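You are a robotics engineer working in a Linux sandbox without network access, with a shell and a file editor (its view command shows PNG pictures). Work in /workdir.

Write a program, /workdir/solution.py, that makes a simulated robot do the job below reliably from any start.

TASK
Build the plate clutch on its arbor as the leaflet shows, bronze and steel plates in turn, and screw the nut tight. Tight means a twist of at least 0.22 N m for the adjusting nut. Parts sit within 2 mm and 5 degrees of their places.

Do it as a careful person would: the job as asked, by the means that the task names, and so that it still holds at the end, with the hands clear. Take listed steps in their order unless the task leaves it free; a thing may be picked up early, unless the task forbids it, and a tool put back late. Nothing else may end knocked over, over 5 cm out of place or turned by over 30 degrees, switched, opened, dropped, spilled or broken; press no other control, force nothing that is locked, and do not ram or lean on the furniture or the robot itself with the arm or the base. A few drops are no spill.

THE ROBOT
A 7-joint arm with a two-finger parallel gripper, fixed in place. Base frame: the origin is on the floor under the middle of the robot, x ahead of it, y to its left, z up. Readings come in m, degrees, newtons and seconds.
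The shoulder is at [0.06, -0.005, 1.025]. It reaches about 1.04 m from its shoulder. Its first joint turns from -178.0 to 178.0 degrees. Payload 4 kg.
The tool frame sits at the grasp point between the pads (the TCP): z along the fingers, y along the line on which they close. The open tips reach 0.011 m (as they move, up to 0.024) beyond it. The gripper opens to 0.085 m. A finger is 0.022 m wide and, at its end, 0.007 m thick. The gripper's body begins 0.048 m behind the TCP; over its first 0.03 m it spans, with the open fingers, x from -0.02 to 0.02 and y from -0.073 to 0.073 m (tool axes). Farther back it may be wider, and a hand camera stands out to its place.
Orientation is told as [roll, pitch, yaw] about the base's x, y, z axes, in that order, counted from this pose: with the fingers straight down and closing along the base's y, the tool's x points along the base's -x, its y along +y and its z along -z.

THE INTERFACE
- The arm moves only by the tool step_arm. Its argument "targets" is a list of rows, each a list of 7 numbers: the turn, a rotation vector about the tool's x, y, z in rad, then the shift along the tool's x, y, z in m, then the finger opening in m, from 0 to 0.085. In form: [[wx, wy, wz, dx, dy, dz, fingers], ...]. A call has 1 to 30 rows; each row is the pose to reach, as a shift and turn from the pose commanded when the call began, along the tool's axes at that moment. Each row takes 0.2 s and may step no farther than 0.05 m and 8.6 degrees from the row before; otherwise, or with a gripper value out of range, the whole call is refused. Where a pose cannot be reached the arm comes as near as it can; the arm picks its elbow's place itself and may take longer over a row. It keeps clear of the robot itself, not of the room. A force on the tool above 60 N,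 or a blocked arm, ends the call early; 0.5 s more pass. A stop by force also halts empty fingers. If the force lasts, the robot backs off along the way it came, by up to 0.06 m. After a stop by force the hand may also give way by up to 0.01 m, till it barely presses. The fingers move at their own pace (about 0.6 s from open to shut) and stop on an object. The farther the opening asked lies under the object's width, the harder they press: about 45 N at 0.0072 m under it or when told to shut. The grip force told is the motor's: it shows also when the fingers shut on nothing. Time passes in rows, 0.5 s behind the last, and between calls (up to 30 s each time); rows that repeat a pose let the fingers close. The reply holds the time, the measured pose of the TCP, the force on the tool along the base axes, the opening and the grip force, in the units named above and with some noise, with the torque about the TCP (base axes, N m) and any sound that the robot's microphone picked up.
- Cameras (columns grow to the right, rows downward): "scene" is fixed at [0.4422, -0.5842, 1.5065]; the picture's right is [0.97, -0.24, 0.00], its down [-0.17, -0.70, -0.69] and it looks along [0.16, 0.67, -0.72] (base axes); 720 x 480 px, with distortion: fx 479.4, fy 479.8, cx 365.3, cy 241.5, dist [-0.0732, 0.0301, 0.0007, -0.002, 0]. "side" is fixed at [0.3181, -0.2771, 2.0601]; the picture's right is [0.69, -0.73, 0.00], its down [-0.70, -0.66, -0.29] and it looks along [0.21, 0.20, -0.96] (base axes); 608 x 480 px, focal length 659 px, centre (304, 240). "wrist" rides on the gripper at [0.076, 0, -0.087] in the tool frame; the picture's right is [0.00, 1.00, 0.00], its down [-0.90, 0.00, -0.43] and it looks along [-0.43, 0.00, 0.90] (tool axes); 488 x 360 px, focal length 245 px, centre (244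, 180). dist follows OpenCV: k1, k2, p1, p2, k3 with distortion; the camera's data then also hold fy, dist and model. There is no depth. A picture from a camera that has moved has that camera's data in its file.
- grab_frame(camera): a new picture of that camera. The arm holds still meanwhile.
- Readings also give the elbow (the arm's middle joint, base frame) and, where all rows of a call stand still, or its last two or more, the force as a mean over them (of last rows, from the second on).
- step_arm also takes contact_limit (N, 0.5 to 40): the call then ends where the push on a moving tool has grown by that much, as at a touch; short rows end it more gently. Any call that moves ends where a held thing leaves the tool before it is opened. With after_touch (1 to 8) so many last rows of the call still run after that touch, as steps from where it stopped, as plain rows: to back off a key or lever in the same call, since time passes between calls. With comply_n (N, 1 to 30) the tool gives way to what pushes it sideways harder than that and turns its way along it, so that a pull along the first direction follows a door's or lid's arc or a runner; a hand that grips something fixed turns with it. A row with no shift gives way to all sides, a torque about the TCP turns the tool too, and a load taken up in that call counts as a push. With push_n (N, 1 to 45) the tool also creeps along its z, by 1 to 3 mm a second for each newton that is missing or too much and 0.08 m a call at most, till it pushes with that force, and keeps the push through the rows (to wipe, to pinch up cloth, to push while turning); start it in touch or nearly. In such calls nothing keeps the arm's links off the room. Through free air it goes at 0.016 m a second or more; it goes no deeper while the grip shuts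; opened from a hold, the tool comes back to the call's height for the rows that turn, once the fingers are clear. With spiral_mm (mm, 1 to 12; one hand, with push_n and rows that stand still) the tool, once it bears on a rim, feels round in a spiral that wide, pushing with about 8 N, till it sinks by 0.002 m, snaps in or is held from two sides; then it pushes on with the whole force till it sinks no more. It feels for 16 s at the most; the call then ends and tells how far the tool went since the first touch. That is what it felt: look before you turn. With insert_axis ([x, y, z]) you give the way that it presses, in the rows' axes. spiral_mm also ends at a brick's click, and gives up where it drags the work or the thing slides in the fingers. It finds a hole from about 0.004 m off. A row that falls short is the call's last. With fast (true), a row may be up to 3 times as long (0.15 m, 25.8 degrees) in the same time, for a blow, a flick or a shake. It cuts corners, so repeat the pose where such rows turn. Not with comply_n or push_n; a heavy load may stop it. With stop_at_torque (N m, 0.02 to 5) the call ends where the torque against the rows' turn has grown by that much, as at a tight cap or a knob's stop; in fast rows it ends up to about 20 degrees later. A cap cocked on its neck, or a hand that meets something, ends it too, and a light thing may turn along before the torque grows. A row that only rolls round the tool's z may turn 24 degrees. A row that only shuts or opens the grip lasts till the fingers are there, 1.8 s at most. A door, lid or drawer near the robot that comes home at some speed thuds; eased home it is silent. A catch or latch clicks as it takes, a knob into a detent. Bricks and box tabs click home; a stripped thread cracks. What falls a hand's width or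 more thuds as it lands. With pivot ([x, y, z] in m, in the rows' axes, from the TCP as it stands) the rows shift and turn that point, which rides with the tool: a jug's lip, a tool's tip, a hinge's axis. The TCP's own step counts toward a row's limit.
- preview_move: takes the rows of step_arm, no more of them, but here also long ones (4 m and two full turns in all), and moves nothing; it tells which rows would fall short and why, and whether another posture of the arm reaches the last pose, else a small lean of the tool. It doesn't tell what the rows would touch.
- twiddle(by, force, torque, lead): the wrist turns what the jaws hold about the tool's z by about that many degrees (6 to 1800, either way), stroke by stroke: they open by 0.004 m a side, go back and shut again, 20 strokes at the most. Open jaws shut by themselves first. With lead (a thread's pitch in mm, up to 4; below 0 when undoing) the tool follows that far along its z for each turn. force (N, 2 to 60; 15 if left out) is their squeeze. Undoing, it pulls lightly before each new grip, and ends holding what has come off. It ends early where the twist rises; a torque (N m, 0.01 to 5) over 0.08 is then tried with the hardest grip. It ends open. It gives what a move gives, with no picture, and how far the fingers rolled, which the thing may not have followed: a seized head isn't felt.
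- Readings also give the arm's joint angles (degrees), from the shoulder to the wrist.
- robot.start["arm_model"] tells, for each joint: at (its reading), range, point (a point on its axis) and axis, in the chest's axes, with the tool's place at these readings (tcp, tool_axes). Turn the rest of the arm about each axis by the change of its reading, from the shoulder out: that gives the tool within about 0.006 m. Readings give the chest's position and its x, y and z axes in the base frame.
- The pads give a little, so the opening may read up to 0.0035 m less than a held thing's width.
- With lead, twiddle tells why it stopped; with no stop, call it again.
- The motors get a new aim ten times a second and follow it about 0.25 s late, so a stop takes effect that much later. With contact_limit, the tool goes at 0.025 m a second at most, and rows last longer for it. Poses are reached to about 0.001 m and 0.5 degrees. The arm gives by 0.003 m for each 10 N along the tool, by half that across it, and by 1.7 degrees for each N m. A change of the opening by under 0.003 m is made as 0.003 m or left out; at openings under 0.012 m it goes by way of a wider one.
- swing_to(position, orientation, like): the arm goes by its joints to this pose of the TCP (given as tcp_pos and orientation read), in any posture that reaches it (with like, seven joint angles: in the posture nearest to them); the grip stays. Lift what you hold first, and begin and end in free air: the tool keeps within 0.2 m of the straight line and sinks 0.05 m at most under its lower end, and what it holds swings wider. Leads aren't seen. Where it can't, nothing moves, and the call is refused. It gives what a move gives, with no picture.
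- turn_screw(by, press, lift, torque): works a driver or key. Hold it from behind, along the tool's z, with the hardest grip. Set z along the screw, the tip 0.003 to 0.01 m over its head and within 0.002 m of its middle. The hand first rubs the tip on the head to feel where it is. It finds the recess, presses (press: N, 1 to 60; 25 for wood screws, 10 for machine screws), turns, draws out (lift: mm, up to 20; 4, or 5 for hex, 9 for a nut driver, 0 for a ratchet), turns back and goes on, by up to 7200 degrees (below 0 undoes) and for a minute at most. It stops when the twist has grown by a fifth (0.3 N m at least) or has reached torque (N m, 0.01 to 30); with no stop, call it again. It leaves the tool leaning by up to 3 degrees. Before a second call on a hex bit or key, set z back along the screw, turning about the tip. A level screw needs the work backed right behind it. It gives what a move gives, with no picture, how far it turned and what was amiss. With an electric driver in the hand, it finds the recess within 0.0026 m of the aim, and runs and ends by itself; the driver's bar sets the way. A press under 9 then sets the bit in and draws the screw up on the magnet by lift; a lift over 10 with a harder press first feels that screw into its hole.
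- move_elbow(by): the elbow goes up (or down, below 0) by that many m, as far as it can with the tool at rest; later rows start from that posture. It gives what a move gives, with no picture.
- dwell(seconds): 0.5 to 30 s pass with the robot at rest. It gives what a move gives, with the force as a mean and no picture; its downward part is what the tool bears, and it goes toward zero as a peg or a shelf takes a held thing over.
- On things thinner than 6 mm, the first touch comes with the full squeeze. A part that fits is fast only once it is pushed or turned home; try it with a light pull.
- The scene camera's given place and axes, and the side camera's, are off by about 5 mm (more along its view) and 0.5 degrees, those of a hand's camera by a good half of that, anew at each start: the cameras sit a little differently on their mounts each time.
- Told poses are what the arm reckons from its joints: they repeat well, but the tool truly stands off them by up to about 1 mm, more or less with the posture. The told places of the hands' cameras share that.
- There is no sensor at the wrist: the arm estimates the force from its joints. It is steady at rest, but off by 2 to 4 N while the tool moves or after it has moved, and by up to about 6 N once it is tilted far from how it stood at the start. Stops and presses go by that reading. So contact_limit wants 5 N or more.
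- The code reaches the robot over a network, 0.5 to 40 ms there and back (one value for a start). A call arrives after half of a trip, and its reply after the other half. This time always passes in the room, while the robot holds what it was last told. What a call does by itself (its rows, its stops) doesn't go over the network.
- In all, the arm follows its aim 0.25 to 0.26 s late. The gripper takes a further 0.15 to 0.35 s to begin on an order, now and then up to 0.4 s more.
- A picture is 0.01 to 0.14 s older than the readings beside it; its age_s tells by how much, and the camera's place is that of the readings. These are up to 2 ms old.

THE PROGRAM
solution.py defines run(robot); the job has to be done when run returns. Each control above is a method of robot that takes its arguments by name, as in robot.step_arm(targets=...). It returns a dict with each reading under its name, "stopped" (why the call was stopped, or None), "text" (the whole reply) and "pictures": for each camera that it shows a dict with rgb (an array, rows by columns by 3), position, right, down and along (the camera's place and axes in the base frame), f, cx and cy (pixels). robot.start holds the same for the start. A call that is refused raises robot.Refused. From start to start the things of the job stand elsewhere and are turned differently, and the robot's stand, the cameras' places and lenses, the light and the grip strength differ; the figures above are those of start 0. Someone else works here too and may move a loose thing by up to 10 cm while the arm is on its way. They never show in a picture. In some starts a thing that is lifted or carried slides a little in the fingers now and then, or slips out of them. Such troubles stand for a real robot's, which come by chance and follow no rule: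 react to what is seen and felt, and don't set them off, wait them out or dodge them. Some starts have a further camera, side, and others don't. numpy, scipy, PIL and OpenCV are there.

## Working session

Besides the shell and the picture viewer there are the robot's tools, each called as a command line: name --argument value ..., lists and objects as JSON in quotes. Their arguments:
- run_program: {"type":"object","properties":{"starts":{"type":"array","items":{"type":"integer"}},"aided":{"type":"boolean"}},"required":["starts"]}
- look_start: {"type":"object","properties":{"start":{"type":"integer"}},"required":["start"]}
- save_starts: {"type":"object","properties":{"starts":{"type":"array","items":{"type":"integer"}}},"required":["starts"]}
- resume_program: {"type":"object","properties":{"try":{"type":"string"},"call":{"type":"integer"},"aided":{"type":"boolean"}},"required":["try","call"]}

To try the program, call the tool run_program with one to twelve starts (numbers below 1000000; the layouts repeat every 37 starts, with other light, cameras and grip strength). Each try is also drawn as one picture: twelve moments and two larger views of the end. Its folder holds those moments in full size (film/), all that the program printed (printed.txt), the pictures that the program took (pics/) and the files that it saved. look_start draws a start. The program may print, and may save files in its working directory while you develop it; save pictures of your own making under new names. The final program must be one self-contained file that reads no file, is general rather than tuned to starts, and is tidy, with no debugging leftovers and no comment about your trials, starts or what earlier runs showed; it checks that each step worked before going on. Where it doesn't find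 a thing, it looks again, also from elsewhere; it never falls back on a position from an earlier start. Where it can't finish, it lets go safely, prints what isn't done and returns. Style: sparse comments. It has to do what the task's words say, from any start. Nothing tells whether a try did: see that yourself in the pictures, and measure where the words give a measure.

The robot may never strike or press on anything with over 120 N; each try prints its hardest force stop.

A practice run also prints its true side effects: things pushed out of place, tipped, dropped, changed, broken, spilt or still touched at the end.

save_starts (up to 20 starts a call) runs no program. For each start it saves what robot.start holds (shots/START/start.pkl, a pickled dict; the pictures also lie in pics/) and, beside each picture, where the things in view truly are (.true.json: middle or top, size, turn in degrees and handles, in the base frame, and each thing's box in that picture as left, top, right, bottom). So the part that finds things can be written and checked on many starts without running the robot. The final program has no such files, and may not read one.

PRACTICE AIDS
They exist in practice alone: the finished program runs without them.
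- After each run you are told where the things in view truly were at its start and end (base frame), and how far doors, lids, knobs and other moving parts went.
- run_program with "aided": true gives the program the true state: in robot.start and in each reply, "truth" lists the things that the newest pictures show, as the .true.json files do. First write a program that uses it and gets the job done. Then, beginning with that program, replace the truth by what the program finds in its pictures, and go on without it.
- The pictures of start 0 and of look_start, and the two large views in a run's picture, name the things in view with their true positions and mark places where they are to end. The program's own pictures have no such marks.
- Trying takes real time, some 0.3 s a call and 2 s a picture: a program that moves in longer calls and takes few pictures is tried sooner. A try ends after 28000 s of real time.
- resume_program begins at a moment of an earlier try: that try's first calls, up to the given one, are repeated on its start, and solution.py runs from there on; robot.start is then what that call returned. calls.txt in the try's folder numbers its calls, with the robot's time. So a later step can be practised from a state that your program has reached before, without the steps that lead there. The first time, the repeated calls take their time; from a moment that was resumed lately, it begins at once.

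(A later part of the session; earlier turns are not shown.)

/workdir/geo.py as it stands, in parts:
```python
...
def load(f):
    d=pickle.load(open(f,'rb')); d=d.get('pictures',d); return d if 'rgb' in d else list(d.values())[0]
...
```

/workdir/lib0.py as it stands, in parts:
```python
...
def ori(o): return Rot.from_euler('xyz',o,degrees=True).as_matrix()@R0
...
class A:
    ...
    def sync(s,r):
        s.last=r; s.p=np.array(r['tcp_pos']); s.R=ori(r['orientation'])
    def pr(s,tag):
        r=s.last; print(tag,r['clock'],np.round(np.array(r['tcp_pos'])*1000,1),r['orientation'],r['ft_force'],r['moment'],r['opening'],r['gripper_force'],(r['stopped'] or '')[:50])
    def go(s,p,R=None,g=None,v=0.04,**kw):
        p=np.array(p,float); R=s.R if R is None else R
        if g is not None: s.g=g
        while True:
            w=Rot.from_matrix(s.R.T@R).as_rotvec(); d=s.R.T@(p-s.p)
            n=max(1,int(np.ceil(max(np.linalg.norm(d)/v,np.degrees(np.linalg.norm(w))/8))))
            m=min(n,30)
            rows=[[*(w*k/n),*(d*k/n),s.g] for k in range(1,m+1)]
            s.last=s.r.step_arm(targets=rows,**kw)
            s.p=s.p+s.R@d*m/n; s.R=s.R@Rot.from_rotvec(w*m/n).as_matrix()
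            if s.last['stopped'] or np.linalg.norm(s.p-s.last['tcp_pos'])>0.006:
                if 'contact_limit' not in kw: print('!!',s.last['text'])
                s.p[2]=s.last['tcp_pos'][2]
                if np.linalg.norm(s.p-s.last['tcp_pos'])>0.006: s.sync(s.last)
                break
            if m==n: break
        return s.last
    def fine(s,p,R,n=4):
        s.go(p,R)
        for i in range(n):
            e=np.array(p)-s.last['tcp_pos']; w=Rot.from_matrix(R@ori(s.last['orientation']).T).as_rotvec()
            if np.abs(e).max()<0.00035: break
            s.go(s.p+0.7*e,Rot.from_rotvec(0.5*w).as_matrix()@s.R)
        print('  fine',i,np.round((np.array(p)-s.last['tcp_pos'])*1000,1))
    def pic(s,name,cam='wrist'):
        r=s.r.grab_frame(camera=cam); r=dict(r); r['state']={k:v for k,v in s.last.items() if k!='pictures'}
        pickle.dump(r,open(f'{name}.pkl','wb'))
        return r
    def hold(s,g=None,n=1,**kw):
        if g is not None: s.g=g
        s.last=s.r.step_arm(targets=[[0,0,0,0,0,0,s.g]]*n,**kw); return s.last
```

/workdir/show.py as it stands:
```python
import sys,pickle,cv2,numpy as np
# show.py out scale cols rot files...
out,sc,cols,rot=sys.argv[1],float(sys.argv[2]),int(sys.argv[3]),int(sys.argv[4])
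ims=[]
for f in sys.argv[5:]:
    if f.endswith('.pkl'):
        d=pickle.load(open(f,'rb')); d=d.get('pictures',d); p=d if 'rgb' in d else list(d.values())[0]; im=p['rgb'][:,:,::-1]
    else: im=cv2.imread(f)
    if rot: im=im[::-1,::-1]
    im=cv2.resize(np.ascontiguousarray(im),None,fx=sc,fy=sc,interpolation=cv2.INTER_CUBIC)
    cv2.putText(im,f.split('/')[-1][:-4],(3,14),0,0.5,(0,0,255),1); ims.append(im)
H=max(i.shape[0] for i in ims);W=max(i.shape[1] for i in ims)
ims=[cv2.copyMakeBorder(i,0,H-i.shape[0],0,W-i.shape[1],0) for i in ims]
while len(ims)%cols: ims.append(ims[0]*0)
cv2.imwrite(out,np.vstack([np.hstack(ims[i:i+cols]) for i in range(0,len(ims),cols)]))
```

resume_program --try "011_start7" --call 314 --aided true

```text
start 7: the program ran to its end; ended at 785 s after 367 calls; force stops 0; side effects: none; picture: runs/015_start7/film.png
truly, at the start (base frame, m): clutch washer middle [0.488, 0.33, 0.761], turned -90.0 degrees; clutch drum middle [0.529, 0.143, 0.762], turned -14.0 degrees; clutch hub middle [0.725, -0.155, 0.756], turned 1.0 degrees; bronze clutch plate middle [0.58, 0.35, 0.761], turned -90.0 degrees; steel clutch plate middle [0.58, -0.14, 0.761], turned -73.0 degrees; bronze clutch plate middle [0.58, 0.258, 0.761], turned -68.0 degrees; steel clutch plate middle [0.58, -0.225, 0.761], turned -39.0 degrees; bronze clutch plate middle [0.672, 0.35, 0.761], turned -46.0 degrees; steel clutch plate middle [0.67, -0.14, 0.761], turned -5.0 degrees; bronze clutch plate middle [0.672, 0.258, 0.761], turned -24.0 degrees; pressure plate middle [0.503, -0.057, 0.745], turned 63.0 degrees; thrust collar middle [0.67, -0.225, 0.761], turned -90.0 degrees; adjusting nut middle [0.615, -0.059, 0.747], turned 129.0 degrees
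truly, at the end (base frame, m): clutch drum middle [0.625, 0.06, 0.788], turned 0.0 degrees; bronze clutch plate middle [0.626, 0.06, 0.788], turned -90.0 degrees; bronze clutch plate middle [0.625, 0.06, 0.78], turned -90.0 degrees; bronze clutch plate middle [0.625, 0.06, 0.804], turned -90.0 degrees; bronze clutch plate middle [0.626, 0.06, 0.796], turned 0.0 degrees; pressure plate middle [0.625, 0.06, 0.811], turned 90.0 degrees; thrust collar middle [0.625, 0.061, 0.819], turned -61.0 degrees; adjusting nut middle [0.625, 0.06, 0.828], turned 32.0 degrees; clutch leaflet middle [0.902, 0.014, 0.873], turned -106.0 degrees
2, 59.1, -9.5]
elbow: [0.3681, 0.047, 1.307]
joints allow a turn about the tool's z of: [200.0, -220.0]
chest position: [0.0001, -0.0006, 1.0247]
chest axes: [[1.0, 0.0, 0.0], [0.0, 1.0, 0.0005], [0.0, -0.0005, 1.0]]
press [-1.9 24.3 -0.2] 0.0857 [ 0.5 -3.6  1. ] [ 0.3 -7.3  0.8]
   0 [ 1.2 24.3  0.7] [ 0.3 -3.6  0.9] [33.0]
   1 [ 4.9 24.5  1.9] [ 0.1 -3.7  0.8] [33.0]
   2 [ 8.8 24.6  3.2] [-0.2 -3.7  0.8] [33.0]
   3 [10.2 24.8  2.2] [-2.2 -3.7  0.5] [33.0]
   4 [10.4 24.5  1.7] [-3.4 -3.7  0.5] [33.0]
   5 [10.3 24.9  1.3] [-5.  -3.8  0.2] [33.0]
   6 [10.6 25.4  1. ] [-6.9 -3.8  0. ] [33.0]
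   7 [10.4 24.6  0.7] [-9.7 -3.8  0. ] [33.0]
   8 [ 9.4 23.3  0.9] [-11.5  -3.7  -0.2] [33.0]
!! clock: 753.2
tcp_pos: [0.6129, 0.0988, 0.8691]
orientation: [0.1, -0.2, -179.8]
ft_force: [-4.7, 0.6, -3.5]
moment: [-0.38, -0.61, -0.03]
opening: 0.0851
gripper_force: 0.1
joint angles: [10.3, 43.2, 0.5, 75.9, -0.3, 61.1, -9.7]
elbow: [0.3439, 0.046, 1.3321]
joints allow a turn about the tool's z of: [200.0, -220.0]
chest position: [0.0001, -0.0001, 1.0249]
chest axes: [[1.0, 0.0, -0.0002], [0.0, 1.0, 0.0001], [0.0002, -0.0001, 1.0]]
!! clock: 764.6
tcp_pos: [0.6325, 0.0859, 0.8351]
orientation: [0.9, 0.0, 179.3]
ft_force: [-5.6, -21.7, 1.5]
moment: [0.03, -0.5, 0.21]
opening: 0.0857
gripper_force: 0.4
joint angles: [9.6, 47.7, 1.2, 73.6, 0.0, 58.9, -9.5]
elbow: [0.3681, 0.046, 1.308]
joints allow a turn about the tool's z of: [200.0, -220.0]
chest position: [0.0001, -0.0006, 1.0248]
chest axes: [[1.0, 0.0, 0.0001], [0.0, 1.0, 0.0005], [-0.0001, -0.0005, 1.0]]
press [-0.4 24.1 -1.2] 0.0857 [ 0.5 -3.5  0.6] [ 0.5 -7.   0.5]
   0 [ 3.  24.1 -0.1] [ 0.3 -3.5  0.5] [33.0]
   1 [ 5.1 24.2  0.5] [ 0.1 -3.5  0.5] [33.0]
   2 [ 8.8 24.4  1. ] [-0.6 -3.6  0.4] [33.0]
   3 [ 7.5 23.5  1.7] [-2.7 -3.6  0.1] [33.0]
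   4 [ 7.9 23.9  0.9] [-3.8 -3.6 -0.3] [33.0]
   5 [ 8.9 23.9  0.5] [-5.9 -3.8  0. ] [33.0]
   6 [10.8 23.4  0.5] [-8.2 -3.6 -0.1] [33.0]
   7 [ 9.8 23.6  1.8] [-10.8  -3.6  -0.4] [33.0]
   8 [ 9.9 23.7  1.6] [-12.   -3.6  -0.5] [33.0]
!! clock: 785.4
tcp_pos: [0.6122, 0.0991, 0.8686]
orientation: [-0.2, -0.1, -180.0]
ft_force: [-3.2, -1.7, -1.9]
moment: [0.03, -0.34, 0.09]
opening: 0.0851
gripper_force: 0.1
joint angles: [10.2, 43.0, 0.4, 76.3, -0.5, 60.7, -9.6]
elbow: [0.3441, 0.046, 1.332]
joints allow a turn about the tool's z of: [200.0, -220.0]
chest position: [0.0003, -0.0002, 1.0248]
chest axes: [[1.0, 0.0, -0.0002], [0.0, 1.0, 0.0001], [0.0002, -0.0001, 1.0]]
```

```bash
cd /workdir; head -50 runs/015_start7/printed.txt | cut -c1-100
```

```text
[28.0]
!! clock: 537.0
tcp_pos: [0.6322, 0.0859, 0.8348]
orientation: [0.9, 0.0, 179.4]
ft_force: [-5.4, -21.4, -1.4]
moment: [-0.07, -0.3, 0.11]
opening: 0.0857
gripper_force: 0.1
joint angles: [9.3, 47.7, 0.8, 73.7, 0.4, 58.7, -9.7]
elbow: [0.368, 0.045, 1.308]
joints allow a turn about the tool's z of: [200.0, -220.0]
chest position: [0.0002, -0.0007, 1.0248]
chest axes: [[1.0, 0.0, 0.0001], [0.0, 1.0, 0.0005], [-0.0001, -0.0005, 1.0]]
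press [-2.6 25.3  1.4] 0.0857 [ 0.4 -3.5  1. ] [ 0.2 -7.   0.8]
   0 [ 1.  25.3  2.3] [ 0.2 -3.5  1. ] [28.0]
   1 [ 4.8 25.4  3.6] [-0.  -3.5  0.9] [28.0]
   2 [ 9.  24.6  4.9] [-0.3 -3.5  0.8] [28.0]
   3 [11.2 24.   5.3] [-1.1 -3.4  0.7] [28.0]
   4 [11.3 23.5  5.4] [-2.6 -3.5  0.1] [28.0]
   5 [12.4 23.7  4.4] [-3.9 -3.5  0. ] [28.0]
   6 [12.8 22.5  3.3] [-6.7 -3.6 -0.4] [28.0]
   7 [12.8 23.5  2.8] [-8.3 -3.5 -0.8] [28.0]
   8 [13.1 22.6  2.4] [-9.5 -3.4 -0.8] [27.0]
!! clock: 557.8
tcp_pos: [0.6133, 0.0992, 0.8689]
orientation: [-0.1, 0.0, -179.9]
ft_force: [-2.0, 1.2, -2.0]
moment: [-0.4, -0.19, 0.05]
opening: 0.0851
gripper_force: 0.0
joint angles: [10.0, 43.1, 0.0, 76.1, -0.1, 60.8, -9.8]
elbow: [0.3441, 0.0448, 1.3319]
joints allow a turn about the tool's z of: [200.0, -220.0]
chest position: [0.0002, -0.0001, 1.0249]
chest axes: [[1.0, 0.0, -0.0001], [0.0, 1.0, 0.0001], [0.0001, -0.0001, 1.0]]
!! clock: 569.0
tcp_pos: [0.6329, 0.0857, 0.8349]
orientation: [1.2, -0.3, 179.4]
ft_force: [-4.0, -18.7, 1.1]
moment: [-0.36, -0.26, 0.14]
opening: 0.0857
gripper_force: 0.4
joint angles: [9.6, 48.0, 1.0, 73.1, 0.5, 59.4, -9.8]
elbow: [0.3689, 0.0472, 1.3061]
joints allow a turn about the tool's z of: [200.0, -220.0]
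chest position: [0.0, -0.0006, 1.0248]
chest axes: [[1.0, 0.0, 0.0], [0.0, 1.0, 0.0005], [0.0, -0.0005, 1.0]]
press [-1.8 24.1  0. ] 0.0857 [ 0.9 -3.3  0.8] [ 0.9 -6.8  0.7]
   0 [-0.2 24.2  0.4] [ 0.8 -3.3  0.8] [27.0]
   1 [ 3.3 24.5  1.7] [ 0.6 -3.3  0.7] [27.0]
```

```bash
cd /workdir; cat lib0.py | sed "s/>0.006/>0.06/g; s/print('  fine'.*/pass/" > solution.py; cat >> solution.py <<'EOF'
def run(robot):
    a=A(robot); a.g=0.085; C=np.array([0.625,0.06])
    def nut():
        r=robot.grab_frame(camera='wrist'); return [t['yaw'] for t in r['truth'] if 'nut' in t['name']][0]
    R=ori([0,0,180])
    def roll(sgn,push):
        p=np.array([*C,0.8356])+R@[0.007*sgn,-0.0225,0]
        a.go([*a.p[:2],0.87],R,0.085); a.go([*p[:2],0.87]); a.fine(p,R,2); f0=np.array(a.hold(n=3)['ft_force'])
        F=lambda:R.T@(np.array(a.last['ft_force'])-f0)
        a.go(a.p+R@[0,-0.006,0],v=0.003); L=[]
        for i in range(8):
            f=F(); L.append((round(float((R.T@(a.p-a.last['tcp_pos']))[1]*1000),1),round(float(f[1]),1)))
            if abs(f[1]-push)<2: break
            a.go(a.p+R@[0,-(push-f[1])*0.0005,0],v=0.003)
        print('press',L,a.last['opening'],a.last['orientation'])
        for k in range(14):
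            a.go(a.p+R@[-0.003*sgn,0,0],v=0.002); d=R.T@(a.last['tcp_pos']-p)*1000
            print('  (%.0f %.0f x%.0f n%.0f)'%(F()[0],F()[1],d[0],nut()),end='')
            if abs(d[0])>12 or a.last['stopped']: break
        print(a.last['stopped'],a.last['orientation'])
        a.pic(f'roll{sgn}')
        a.go(p+R@[d[0]/1000,0,0],v=0.005); a.go([*a.p[:2],0.87])
    print(nut())
    roll(1,45); roll(1,45); roll(-1,45); roll(-1,45); roll(-1,45); roll(1,45);roll(1,45);roll(1,45)
EOF
```

```text
(no output)
```

resume_program --try "011_start7" --call 314 --aided true

```text
start 7: the program ran to its end; ended at 741 s after 249 calls; force stops 0; side effects: none; picture: runs/016_start7/film.png
truly, at the start (base frame, m): clutch washer middle [0.488, 0.33, 0.761], turned -90.0 degrees; clutch drum middle [0.529, 0.143, 0.762], turned -14.0 degrees; clutch hub middle [0.725, -0.155, 0.756], turned 1.0 degrees; bronze clutch plate middle [0.58, 0.35, 0.761], turned -90.0 degrees; steel clutch plate middle [0.58, -0.14, 0.761], turned -73.0 degrees; bronze clutch plate middle [0.58, 0.258, 0.761], turned -68.0 degrees; steel clutch plate middle [0.58, -0.225, 0.761], turned -39.0 degrees; bronze clutch plate middle [0.672, 0.35, 0.761], turned -46.0 degrees; steel clutch plate middle [0.67, -0.14, 0.761], turned -5.0 degrees; bronze clutch plate middle [0.672, 0.258, 0.761], turned -24.0 degrees; pressure plate middle [0.503, -0.057, 0.745], turned 63.0 degrees; thrust collar middle [0.67, -0.225, 0.761], turned -90.0 degrees; adjusting nut middle [0.615, -0.059, 0.747], turned 129.0 degrees
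truly, at the end (base frame, m): clutch drum middle [0.625, 0.06, 0.788], turned 0.0 degrees; bronze clutch plate middle [0.626, 0.06, 0.788], turned -90.0 degrees; bronze clutch plate middle [0.625, 0.06, 0.78], turned -90.0 degrees; bronze clutch plate middle [0.625, 0.059, 0.804], turned -90.0 degrees; bronze clutch plate middle [0.626, 0.06, 0.796], turned 0.0 degrees; pressure plate middle [0.625, 0.06, 0.811], turned 90.0 degrees; thrust collar middle [0.625, 0.061, 0.819], turned -61.0 degrees; adjusting nut middle [0.625, 0.06, 0.828], turned 32.0 degrees; clutch leaflet middle [0.902, 0.014, 0.873], turned -106.0 degrees
4.2, 49.3, 5.4, 71.4, 2.1, 61.3, -13.2]
elbow: [0.3709, 0.0731, 1.2989]
joints allow a turn about the tool's z of: [200.0, -220.0]
chest position: [0.0, -0.0, 1.0249]
chest axes: [[1.0, 0.0001, 0.0001], [-0.0001, 1.0, 0.0001], [-0.0001, -0.0001, 1.0]]
stops so far: 14
stopped in row 2: the arm was blocked (hand on something outside); the commanded pose is now the measured one
press [(-19.7, 2.1), (-40.8, 24.9), (-50.6, 34.5), (-56.3, 2.3), (0.0, 25.6), (-9.6, 35.3), (-14.4, 36.4), (-19.3, 2.9)] 0.0857 [7.1, -0.6, 177.8]
  (4 26 x2 n32)  (8 26 x2 n32)  (11 25 x-0 n32)  (11 25 x-4 n32)  (9 24 x-6 n32)  (8 25 x-9 n32)  (8 24 x-12 n32)  (8 24 x-15 n31)None [7.0, 0.0, 177.9]
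!! clock: 729.2
tcp_pos: [0.6327, 0.0855, 0.8328]
orientation: [3.2, -0.7, 179.0]
ft_force: [-3.8, -2.6, -1.4]
moment: [-0.2, -0.38, 0.02]
opening: 0.0851
gripper_force: 0.0
joint angles: [11.9, 48.6, 3.7, 72.3, 0.2, 60.4, -10.5]
elbow: [0.3699, 0.06, 1.303]
joints allow a turn about the tool's z of: [200.0, -220.0]
chest position: [0.0002, 0.0002, 1.0248]
chest axes: [[1.0, 0.0003, 0.0], [-0.0003, 1.0, 0.0], [0.0, 0.0, 1.0]]
stops so far: 15
stopped in row 2: the arm was blocked (hand on something outside); the commanded pose is now the measured one
!! clock: 731.1
tcp_pos: [0.6335, 0.086, 0.832]
orientation: [4.3, -0.7, 178.1]
ft_force: [-7.2, -23.9, 1.9]
moment: [-0.31, -0.51, 0.11]
opening: 0.0857
gripper_force: 0.6
joint angles: [12.9, 49.0, 4.5, 71.6, 0.7, 61.0, -12.1]
elbow: [0.3711, 0.0661, 1.3]
joints allow a turn about the tool's z of: [190.0, -220.0]
chest position: [-0.0002, -0.0005, 1.0249]
chest axes: [[1.0, 0.0, 0.0001], [0.0, 1.0, 0.0006], [-0.0001, -0.0006, 1.0]]
stops so far: 15
!! clock: 734.7
tcp_pos: [0.6337, 0.0855, 0.8312]
orientation: [5.8, -0.7, 178.3]
ft_force: [-2.7, -3.3, -1.4]
moment: [0.02, -0.39, 0.14]
opening: 0.0851
gripper_force: 0.2
joint angles: [13.9, 49.3, 5.3, 71.3, 1.7, 61.5, -12.9]
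elbow: [0.3709, 0.072, 1.299]
joints allow a turn about the tool's z of: [200.0, -220.0]
chest position: [-0.0001, -0.0001, 1.0247]
chest axes: [[1.0, 0.0003, 0.0], [-0.0003, 1.0, 0.0], [0.0, 0.0, 1.0]]
stops so far: 16
stopped in row 2: the arm was blocked (hand on something outside); the commanded pose is now the measured one
press [(-19.3, 3.6), (-39.5, 26.3), (-48.8, 36.0), (-53.4, 36.6), (-58.1, 3.9), (0.0, 25.2), (-9.9, 35.8), (-14.5, 36.8)] 0.0851 [5.8, -0.7, 178.3]
  (2 4 x-1 n32)  (1 4 x-4 n32)  (1 4 x-7 n32)  (2 3 x-10 n32)  (0 4 x-13 n32)None [5.9, -0.8, 178.3]
```

```bash
cd /workdir; head -12 runs/016_start7/printed.txt | cut -c1-400
```

```text
28.0
!! clock: 536.1
tcp_pos: [0.6334, 0.0857, 0.8337]
orientation: [2.6, -0.4, 179.2]
ft_force: [-0.1, -3.0, 0.5]
moment: [0.03, 0.13, 0.07]
opening: 0.0851
gripper_force: 0.0
joint angles: [10.6, 48.3, 1.8, 72.6, 1.3, 60.0, -10.8]
elbow: [0.3702, 0.0531, 1.3041]
joints allow a turn about the tool's z of: [200.0, -220.0]
chest position: [-0.0, 0.0, 1.0247]
```

```bash
cd /workdir; cat lib0.py | sed "s/>0.006/>0.06/g; s/print('  fine'.*/pass/; s/print('!!',s.last\['text'\])/print('!!',s.last['stopped'])/" > solution.py; cat >> solution.py <<'EOF'
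def run(robot):
    a=A(robot); a.g=0.05; C=np.array([0.625,0.06])
    def nut():
        r=robot.grab_frame(camera='wrist'); return [t['yaw'] for t in r['truth'] if 'nut' in t['name']][0]
    def pressturn(push,op,sgn,n=8):
        R=ori([0,0,180+sgn*45])
        a.go([*C,0.872],ori([0,0,180])); a.go([*C,0.872],R,op); a.hold(); a.fine([*C,0.866],R,2); f0=np.array(a.last['ft_force'])
        a.go([*C,0.855],v=0.004,contact_limit=8); z=a.last['tcp_pos'][2]; L=[]; dz=0
        for i in range(6):
            f=a.last['ft_force'][2]-f0[2]; L.append((round(dz*1000,1),round(f,1)))
            if abs(f-push)<2.5: break
            d=(push-f)*0.00022; dz+=d
            a.last=robot.step_arm(targets=[[0,0,0,0,0,d*(k+1)/3,op] for k in range(3)])
        print(L,a.last['ft_force'],a.last['tcp_pos'])
        m=[];f=[]
        for k in range(n):
            w=np.radians(12*sgn)
            r=a.last=robot.step_arm(targets=[[0,0,w*(i+1)/3,0,0,0,op] for i in range(3)])
            m.append(r['moment'][2]); f.append(r['ft_force'][2])
            if r['stopped']: print(k,r['stopped'][:50]); break
        a.pr('end'); 
        for i in range(3):
            r=a.last=robot.step_arm(targets=[[0,0,0,0,0,-0.01,op]]); a.sync(r)
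            if r['tcp_pos'][2]>z+0.004: break
        print(push,op,sgn,m,np.mean(m[2:]).round(3),np.mean(f[2:]).round(1),'NUT',nut())
    print(nut())
    pressturn(45,0.0,1); pressturn(50,0.0,1); pressturn(45,0.014,1); pressturn(50,0.018,1); pressturn(50,0.018,1);
EOF
```

```text
(no output)
```

resume_program --try "011_start7" --call 314 --aided true

```text
start 7: the program ran to its end; ended at 639 s after 111 calls; force stops 0; side effects: none; picture: runs/017_start7/film.png
truly, at the start (base frame, m): clutch washer middle [0.488, 0.33, 0.761], turned -90.0 degrees; clutch drum middle [0.529, 0.143, 0.762], turned -14.0 degrees; clutch hub middle [0.725, -0.155, 0.756], turned 1.0 degrees; bronze clutch plate middle [0.58, 0.35, 0.761], turned -90.0 degrees; steel clutch plate middle [0.58, -0.14, 0.761], turned -73.0 degrees; bronze clutch plate middle [0.58, 0.258, 0.761], turned -68.0 degrees; steel clutch plate middle [0.58, -0.225, 0.761], turned -39.0 degrees; bronze clutch plate middle [0.672, 0.35, 0.761], turned -46.0 degrees; steel clutch plate middle [0.67, -0.14, 0.761], turned -5.0 degrees; bronze clutch plate middle [0.672, 0.258, 0.761], turned -24.0 degrees; pressure plate middle [0.503, -0.057, 0.745], turned 63.0 degrees; thrust collar middle [0.67, -0.225, 0.761], turned -90.0 degrees; adjusting nut middle [0.615, -0.059, 0.747], turned 129.0 degrees
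truly, at the end (base frame, m): clutch drum middle [0.625, 0.06, 0.788], turned 0.0 degrees; bronze clutch plate middle [0.626, 0.06, 0.788], turned -91.0 degrees; bronze clutch plate middle [0.625, 0.06, 0.78], turned -90.0 degrees; bronze clutch plate middle [0.625, 0.059, 0.804], turned -91.0 degrees; bronze clutch plate middle [0.626, 0.06, 0.796], turned -1.0 degrees; pressure plate middle [0.625, 0.06, 0.811], turned 89.0 degrees; thrust collar middle [0.625, 0.061, 0.818], turned -62.0 degrees; adjusting nut middle [0.625, 0.06, 0.828], turned 12.0 degrees; clutch leaflet middle [0.902, 0.014, 0.873], turned -106.0 degrees
 0.12, 0.13, 0.33, 0.1, 0.24, 0.26, 0.35] 0.235 38.3 NUT 28.0
[(0, np.float64(6.3)), (np.float64(9.6), np.float64(21.9)), (np.float64(15.8), np.float64(31.3)), (np.float64(19.9), np.float64(37.3)), (np.float64(22.7), np.float64(42.1)), (np.float64(24.4), np.float64(45.1))] [-18.8, -2.7, 47.6] [0.6253, 0.0597, 0.8596]
end 572.6 [629.9  48.5 859.4] [-0.3, 0.8, 129.0] [-11.6, -12.1, 46.5] [0.02, 0.35, 0.11] 0.0 12.3 
50 0.0 1 [0.18, 0.28, 0.19, 0.19, 0.21, 0.1, 0.23, 0.11] 0.172 44.6 NUT 28.0
[(0, np.float64(0.6)), (np.float64(9.8), np.float64(15.7)), (np.float64(16.2), np.float64(24.5)), (np.float64(20.7), np.float64(32.2)), (np.float64(23.5), np.float64(35.6)), (np.float64(25.6), np.float64(38.5))] [-15.0, -3.7, 41.3] [0.6262, 0.0596, 0.8597]
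7 stopped in row 3: the held thing left the tool; th
end 598.5 [634.1  50.9 860.1] [-0.6, 1.4, 129.2] [-2.5, 1.0, 2.7] [-0.33, -0.1, 0.03] 0.0131 0.2 stopped in row 3: the held thing left the tool; th
45 0.014 1 [0.35, 0.25, 0.24, 0.26, 0.01, 0.25, 0.37, 0.03] 0.193 31.0 NUT 25.0
[(0, np.float64(2.9)), (np.float64(10.4), np.float64(17.8)), (np.float64(17.4), np.float64(29.8)), (np.float64(21.9), np.float64(1.4)), (np.float64(32.6), np.float64(17.0)), (np.float64(39.8), np.float64(28.6))] [-13.8, -3.8, 34.9] [0.6285, 0.0585, 0.8595]
0 stopped in row 3: the held thing left the tool; th
end 615.7 [629.1  56.7 859.5] [-0.1, 0.1, -142.7] [-6.2, -0.7, 4.4] [-0.16, -0.34, 0.1] 0.0177 0.5 stopped in row 3: the held thing left the tool; th
  return _methods._mean(a, axis=axis, dtype=dtype,
  ret = ret.dtype.type(ret / rcount)
50 0.018 1 [0.1] nan nan NUT 25.0
[(0, np.float64(1.4)), (np.float64(10.7), np.float64(18.3)), (np.float64(17.7), np.float64(28.6)), (np.float64(22.4), np.float64(34.8)), (np.float64(25.7), np.float64(40.9)), (np.float64(27.7), np.float64(42.7))] [-16.6, -1.7, 46.8] [0.6262, 0.0595, 0.8594]
7 stopped in row 3: the held thing left the tool; th
end 638.1 [636.7  51.3 860.1] [-0.3, 1.6, 130.2] [-4.2, 1.0, 2.6] [-0.23, -0.34, 0.0] 0.0177 0.7 stopped in row 3: the held thing left the tool; th
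50 0.018 1 [0.43, 0.42, 0.3, 0.25, 0.37, 0.25, 0.17, 0.0] 0.223 34.4 NUT 12.0
```

```bash
cd /workdir; cat lib0.py | sed "s/>0.006/>0.06/g; s/print('  fine'.*/pass/; s/print('!!',s.last\['text'\])/print('!!',s.last['stopped'])/" > solution.py; cat >> solution.py <<'EOF'
def run(robot):
    a=A(robot); a.g=0.05; C=np.array([0.625,0.06])
    def nut():
        r=robot.grab_frame(camera='wrist'); return [t['yaw'] for t in r['truth'] if 'nut' in t['name']][0]
    def pressturn(push,op,sgn,n=10,y0=30,gain=1.5):
        R=ori([0,0,180+sgn*y0])
        a.go([*C,0.872],ori([0,0,180])); a.go([*C,0.872],R,op); a.hold(); a.fine([*C,0.866],R,2); f0=np.array(a.last['ft_force'])
        a.go([*C,0.855],v=0.004,contact_limit=8); a.sync(a.last); z=a.last['tcp_pos'][2]
        F=lambda:np.array(a.last['ft_force'])-f0
        for i in range(6):
            f=F()
            if abs(f[2]-push)<2.5 and np.abs(f[:2]).max()<3: break
            a.go(a.p+np.array([f[0],f[1],f[2]-push])*0.0005,v=0.004)
        print('pressed',i,np.round(F(),1),np.round((a.p-a.last['tcp_pos'])*1000,1),a.last['orientation'])
        m=[]
        for k in range(n):
            e=np.array(a.last['tcp_pos'][:2])-C
            a.go(a.p+[*(-gain*e),(F()[2]-push)*0.0004],a.R@Rot.from_euler('z',6*sgn,degrees=True).as_matrix(),v=0.003); r=a.last
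            m.append(r['moment'][2]); e=(np.array(a.last['tcp_pos'][:2])-C)*1000
            print(' [%.0f %.0f|%.0f %.0f %.0f|%.2f|%.0f]'%(*e,*F(),m[-1],nut()),end='')
            if r['stopped']: break
        print(); 
        a.go([*a.last['tcp_pos'][:2],z+0.001],v=0.008); a.go([*C,z+0.01])
        print(push,op,sgn,np.mean(m[2:]).round(3),'NUT',nut())
    print(nut())
    pressturn(45,0.020,1); pressturn(45,0.020,1); pressturn(45,0.020,-1); pressturn(45,0.020,1)
EOF
```

```text
(no output)
```

resume_program --try "011_start7" --call 314 --aided true

```text
start 7: the program ran to its end; ended at 601 s after 116 calls; force stops 0; side effects: none; picture: runs/018_start7/film.png
truly, at the start (base frame, m): clutch washer middle [0.488, 0.33, 0.761], turned -90.0 degrees; clutch drum middle [0.529, 0.143, 0.762], turned -14.0 degrees; clutch hub middle [0.725, -0.155, 0.756], turned 1.0 degrees; bronze clutch plate middle [0.58, 0.35, 0.761], turned -90.0 degrees; steel clutch plate middle [0.58, -0.14, 0.761], turned -73.0 degrees; bronze clutch plate middle [0.58, 0.258, 0.761], turned -68.0 degrees; steel clutch plate middle [0.58, -0.225, 0.761], turned -39.0 degrees; bronze clutch plate middle [0.672, 0.35, 0.761], turned -46.0 degrees; steel clutch plate middle [0.67, -0.14, 0.761], turned -5.0 degrees; bronze clutch plate middle [0.672, 0.258, 0.761], turned -24.0 degrees; pressure plate middle [0.503, -0.057, 0.745], turned 63.0 degrees; thrust collar middle [0.67, -0.225, 0.761], turned -90.0 degrees; adjusting nut middle [0.615, -0.059, 0.747], turned 129.0 degrees
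truly, at the end (base frame, m): clutch drum middle [0.625, 0.06, 0.788], turned 0.0 degrees; bronze clutch plate middle [0.626, 0.06, 0.788], turned -91.0 degrees; bronze clutch plate middle [0.625, 0.06, 0.78], turned -90.0 degrees; bronze clutch plate middle [0.625, 0.059, 0.804], turned -91.0 degrees; bronze clutch plate middle [0.626, 0.06, 0.796], turned -1.0 degrees; pressure plate middle [0.625, 0.06, 0.811], turned 89.0 degrees; thrust collar middle [0.625, 0.061, 0.818], turned -61.0 degrees; adjusting nut middle [0.625, 0.06, 0.828], turned 23.0 degrees; clutch leaflet middle [0.902, 0.014, 0.873], turned -106.0 degrees
28.0
pressed 3 [-2.3  0.  42.6] [ -6.1  -2.1 -25.9] [0.3, 1.1, -149.8]
 [0 -1|-2 1 46|0.44|23] [-0 0|-6 -1 47|0.30|17] [0 -1|-4 2 43|0.39|14] [1 -1|-1 -0 44|0.46|14] [2 -1|2 -2 42|0.29|14] [3 -2|10 -6 44|0.41|14] [3 -2|18 -9 43|0.33|13]!! stopped in row 2: the arm was blocked; the commanded pose is now the measured one
 [1 -1|-0 2 3|-0.03|12]
!! stopped in row 1: the held thing left the tool; the commanded pose is now the measured one
45 0.02 1 0.308 NUT 12.0
pressed 4 [-2.3  0.4 44.5] [ -7.1  -2.1 -30.5] [0.8, 2.2, -150.0]
 [1 -1|-1 -2 42|0.37|12] [2 -1|4 -1 40|0.26|12] [3 -2|8 -3 43|0.30|12]!! stopped in row 2: the arm was blocked; the commanded pose is now the measured one
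 [3 -2|-2 -3 -0|-0.04|12]
!! stopped in row 1: the held thing left the tool; the commanded pose is now the measured one
45 0.02 1 0.13 NUT 12.0
pressed 4 [-0.9 -1.6 43.8] [ -8.   -0.5 -30. ] [-0.8, 2.2, 149.8]
 [0 -1|-2 -3 43|-0.27|12] [0 -0|1 -4 45|-0.28|17] [0 0|3 -5 44|-0.34|23] [0 0|2 -4 46|-0.15|29] [0 1|3 -2 43|-0.24|35] [-0 1|1 -2 44|-0.26|41] [-0 1|2 -0 44|-0.32|47] [-0 1|4 3 44|-0.31|53] [-1 1|1 4 46|-0.13|59] [-0 1|1 5 47|-0.03|65]
!! stopped in row 5: the held thing left the tool; the commanded pose is now the measured one
45 0.02 -1 -0.222 NUT 65.0
pressed 4 [-1.6  1.1 44.2] [ -8.7  -2.5 -28. ] [1.0, 1.6, -149.7]
 [-0 -0|-5 -0 46|0.09|60] [-0 -1|-5 1 46|0.08|54] [-0 -1|-6 -0 46|0.20|48] [-0 -1|-8 -1 47|0.33|42] [-0 0|-7 0 45|0.38|36] [-0 -0|-8 -2 44|0.30|30] [-0 -0|-9 -3 46|0.24|25] [1 -1|-6 -2 44|0.38|24]!! stopped in row 1: the held thing left the tool; the commanded pose is now the measured one
 [2 -1|-1 2 2|0.09|23]
45 0.02 1 0.274 NUT 23.0
```

```bash
cd /workdir; R=runs/010_start23; python show.py v/a.png 1 3 1 $R/high.pkl $R/sv0.pkl $R/sv1.pkl $R/sv2.pkl $R/sv3.pkl $R/sv4.pkl $R/sv5.pkl $R/cal0.pkl $R/cal3.pkl; R=runs/010_start5;  python show.py v/b.png 1 3 1 $R/{washer,drum,hub,b0,s1,press,collar,nut}_over.pkl $R/cal1.pkl;  python show.py v/c.png 1 3 1 $R/{washer,drum,hub,b0,s1,b4,press,collar,nut}_hover.pkl
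```

```text
(no output)
```

View /workdir/v/a.png

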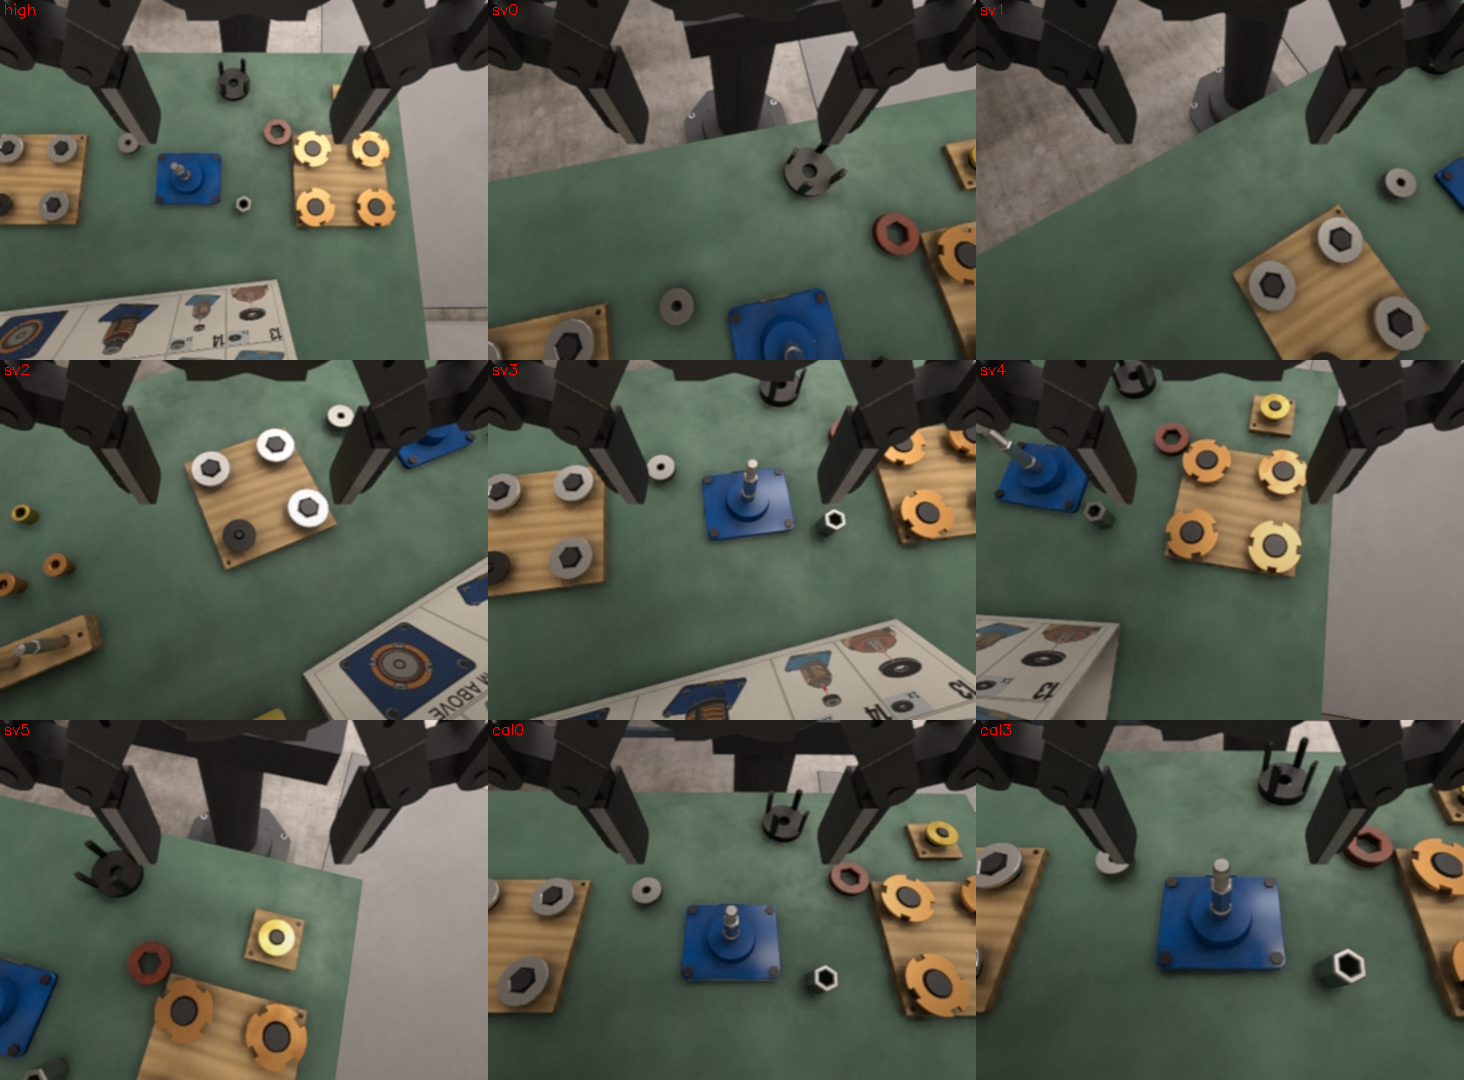

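View /workdir/v/b.png

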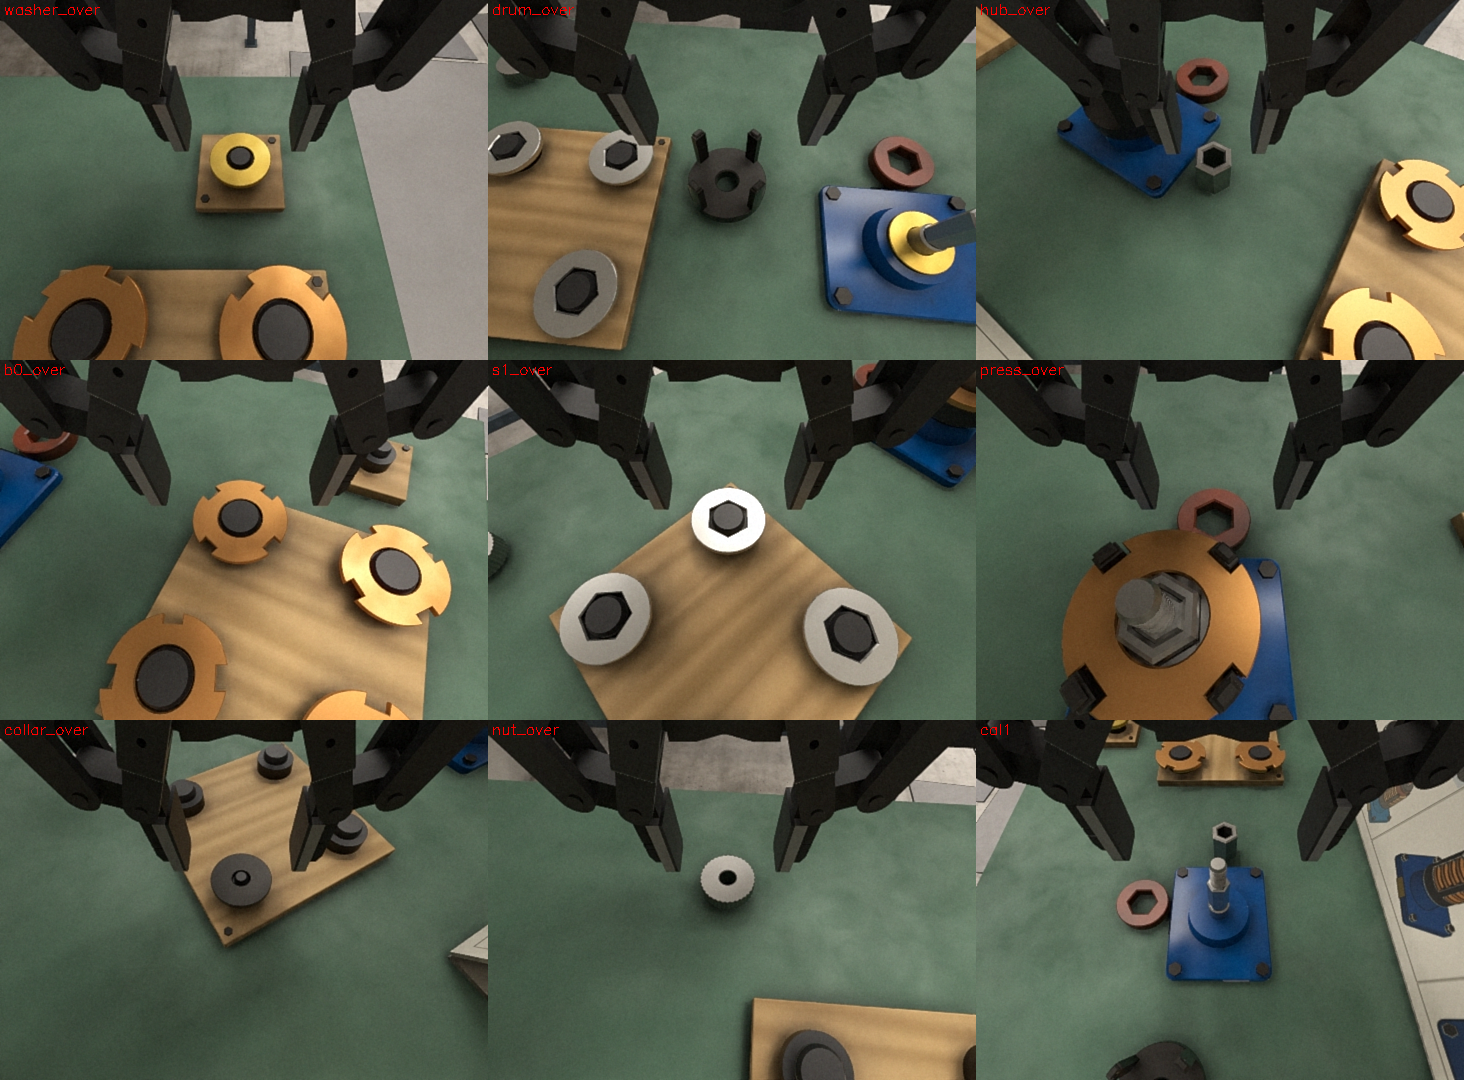

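View /workdir/v/c.png

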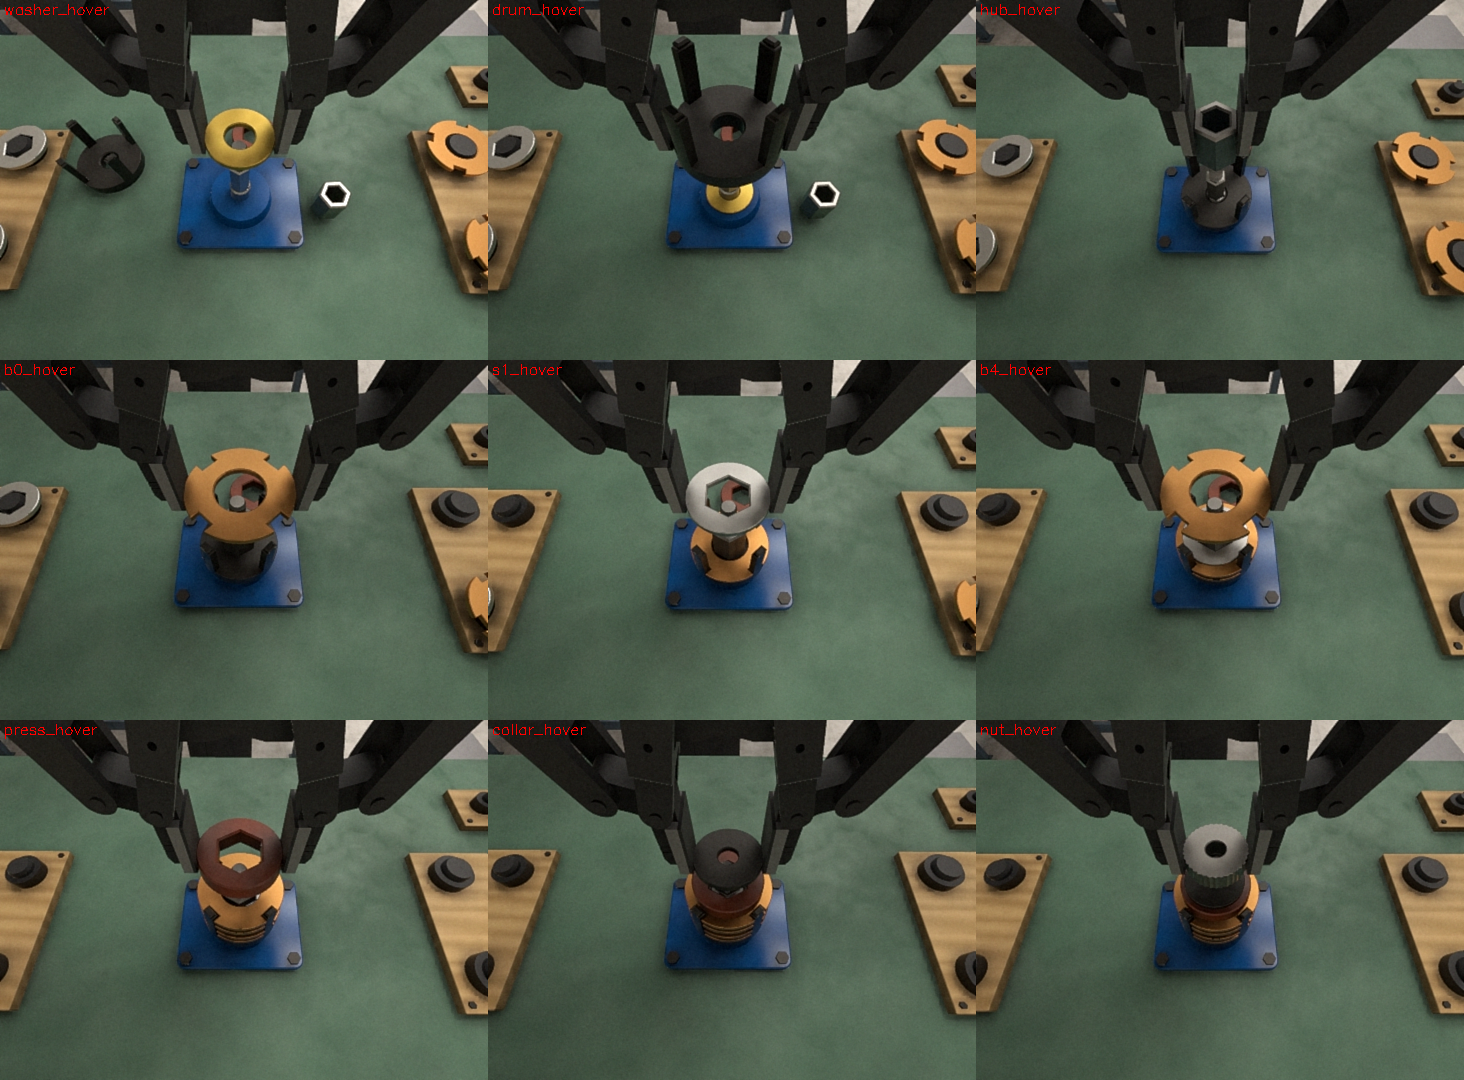

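```bash
cd /workdir; cat > t1.py <<'EOF'
from geo import *
ims=[]
for s,n in [(5,'cal3'),(2,'cal1'),(19,'cal3'),(7,'cal2')]:
    p=load(f'runs/010_start{s}/{n}.pkl'); im=p['rgb'][::-1,::-1,::-1][125:275,165:325]
    ims.append(cv2.resize(np.ascontiguousarray(im),None,fx=4,fy=4,interpolation=cv2.INTER_CUBIC))
cv2.imwrite('v/a.png',np.vstack([np.hstack(ims[:2]),np.hstack(ims[2:])]))
EOF
python t1.py; grep -h inhand runs/010_start{2,3,5,23}/printed.txt | awk '{print}' | cut -c1-110 | grep -v 'inhand \[ *-\?[01]\.[0-9]* *-\?[01]\.[0-9]* *-\?[01]\.[0-9]* *\]'; python -c "
import pickle;d=pickle.load(open('runs/010_start5/cal3.pkl','rb'));print(d.keys(),d['pictures']['wrist'].keys(),{k:v for k,v in d['pictures']['wrist'].items() if k!='rgb'});print(d['truth'][0]);print({k:v for k,v in d['state'].items() if k not in('truth','text')})"
```

```text
washer g 0.0375 42.5 inhand [-4.2  0.5 -1. ] -90.0 2    over seat 1.4 
s1 g 0.0452 44.7 inhand [4.  0.6 0.3] -29.0 1    over seat 1.8 
b2 g 0.0581 24.7 inhand [-3.4 -0.8  0.9] -91.0 1    over seat -1.3 
dict_keys(['stopped', 'text', 'taken', 'truth', 'pictures', 'state']) dict_keys(['position', 'right', 'down', 'along', 'f', 'cx', 'cy', 'age_s', 'rgb']) {'position': array([0.6517, 0.0613, 0.9424]), 'right': array([ 0.0011, -1.    ,  0.0017]), 'down': array([-9.034e-01, -2.000e-04,  4.289e-01]), 'along': array([-0.4289, -0.002 , -0.9034]), 'f': 245.2, 'cx': 244.0, 'cy': 180.0, 'age_s': 0.028}
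{'name': 'clutch washer', 'centre': [0.438, 0.33, 0.761], 'size': [0.038, 0.038, 0.004], 'yaw': -90.0, 'tilt': 0, 'foot_top_z': [0.759, 0.763]}
{'stopped': None, 'clock': 39.8, 'tcp_pos': [0.5755, 0.0607, 0.8556], 'orientation': [0.1, 0.1, -180.0], 'ft_force': [0.1, 0.4, 0.4], 'mean force': [-0.1, 0.49, 0.31], 'moment': [-0.27, 0.04, 0.01], 'opening': 0.085, 'gripper_force': 0.1, 'joint angles': [10.1, 39.0, 5.8, 87.4, -4.4, 53.8, -3.1], 'elbow': [0.322, 0.041, 1.351], "joints allow a turn about the tool's z of": [210.0, -230.0], 'chest position': [-0.0001, 0.0001, 1.0247], 'chest axes': [[1.0, 0.0, 0.0], [0.0, 1.0, 0.0], [0.0, 0.0, 1.0]]}
```

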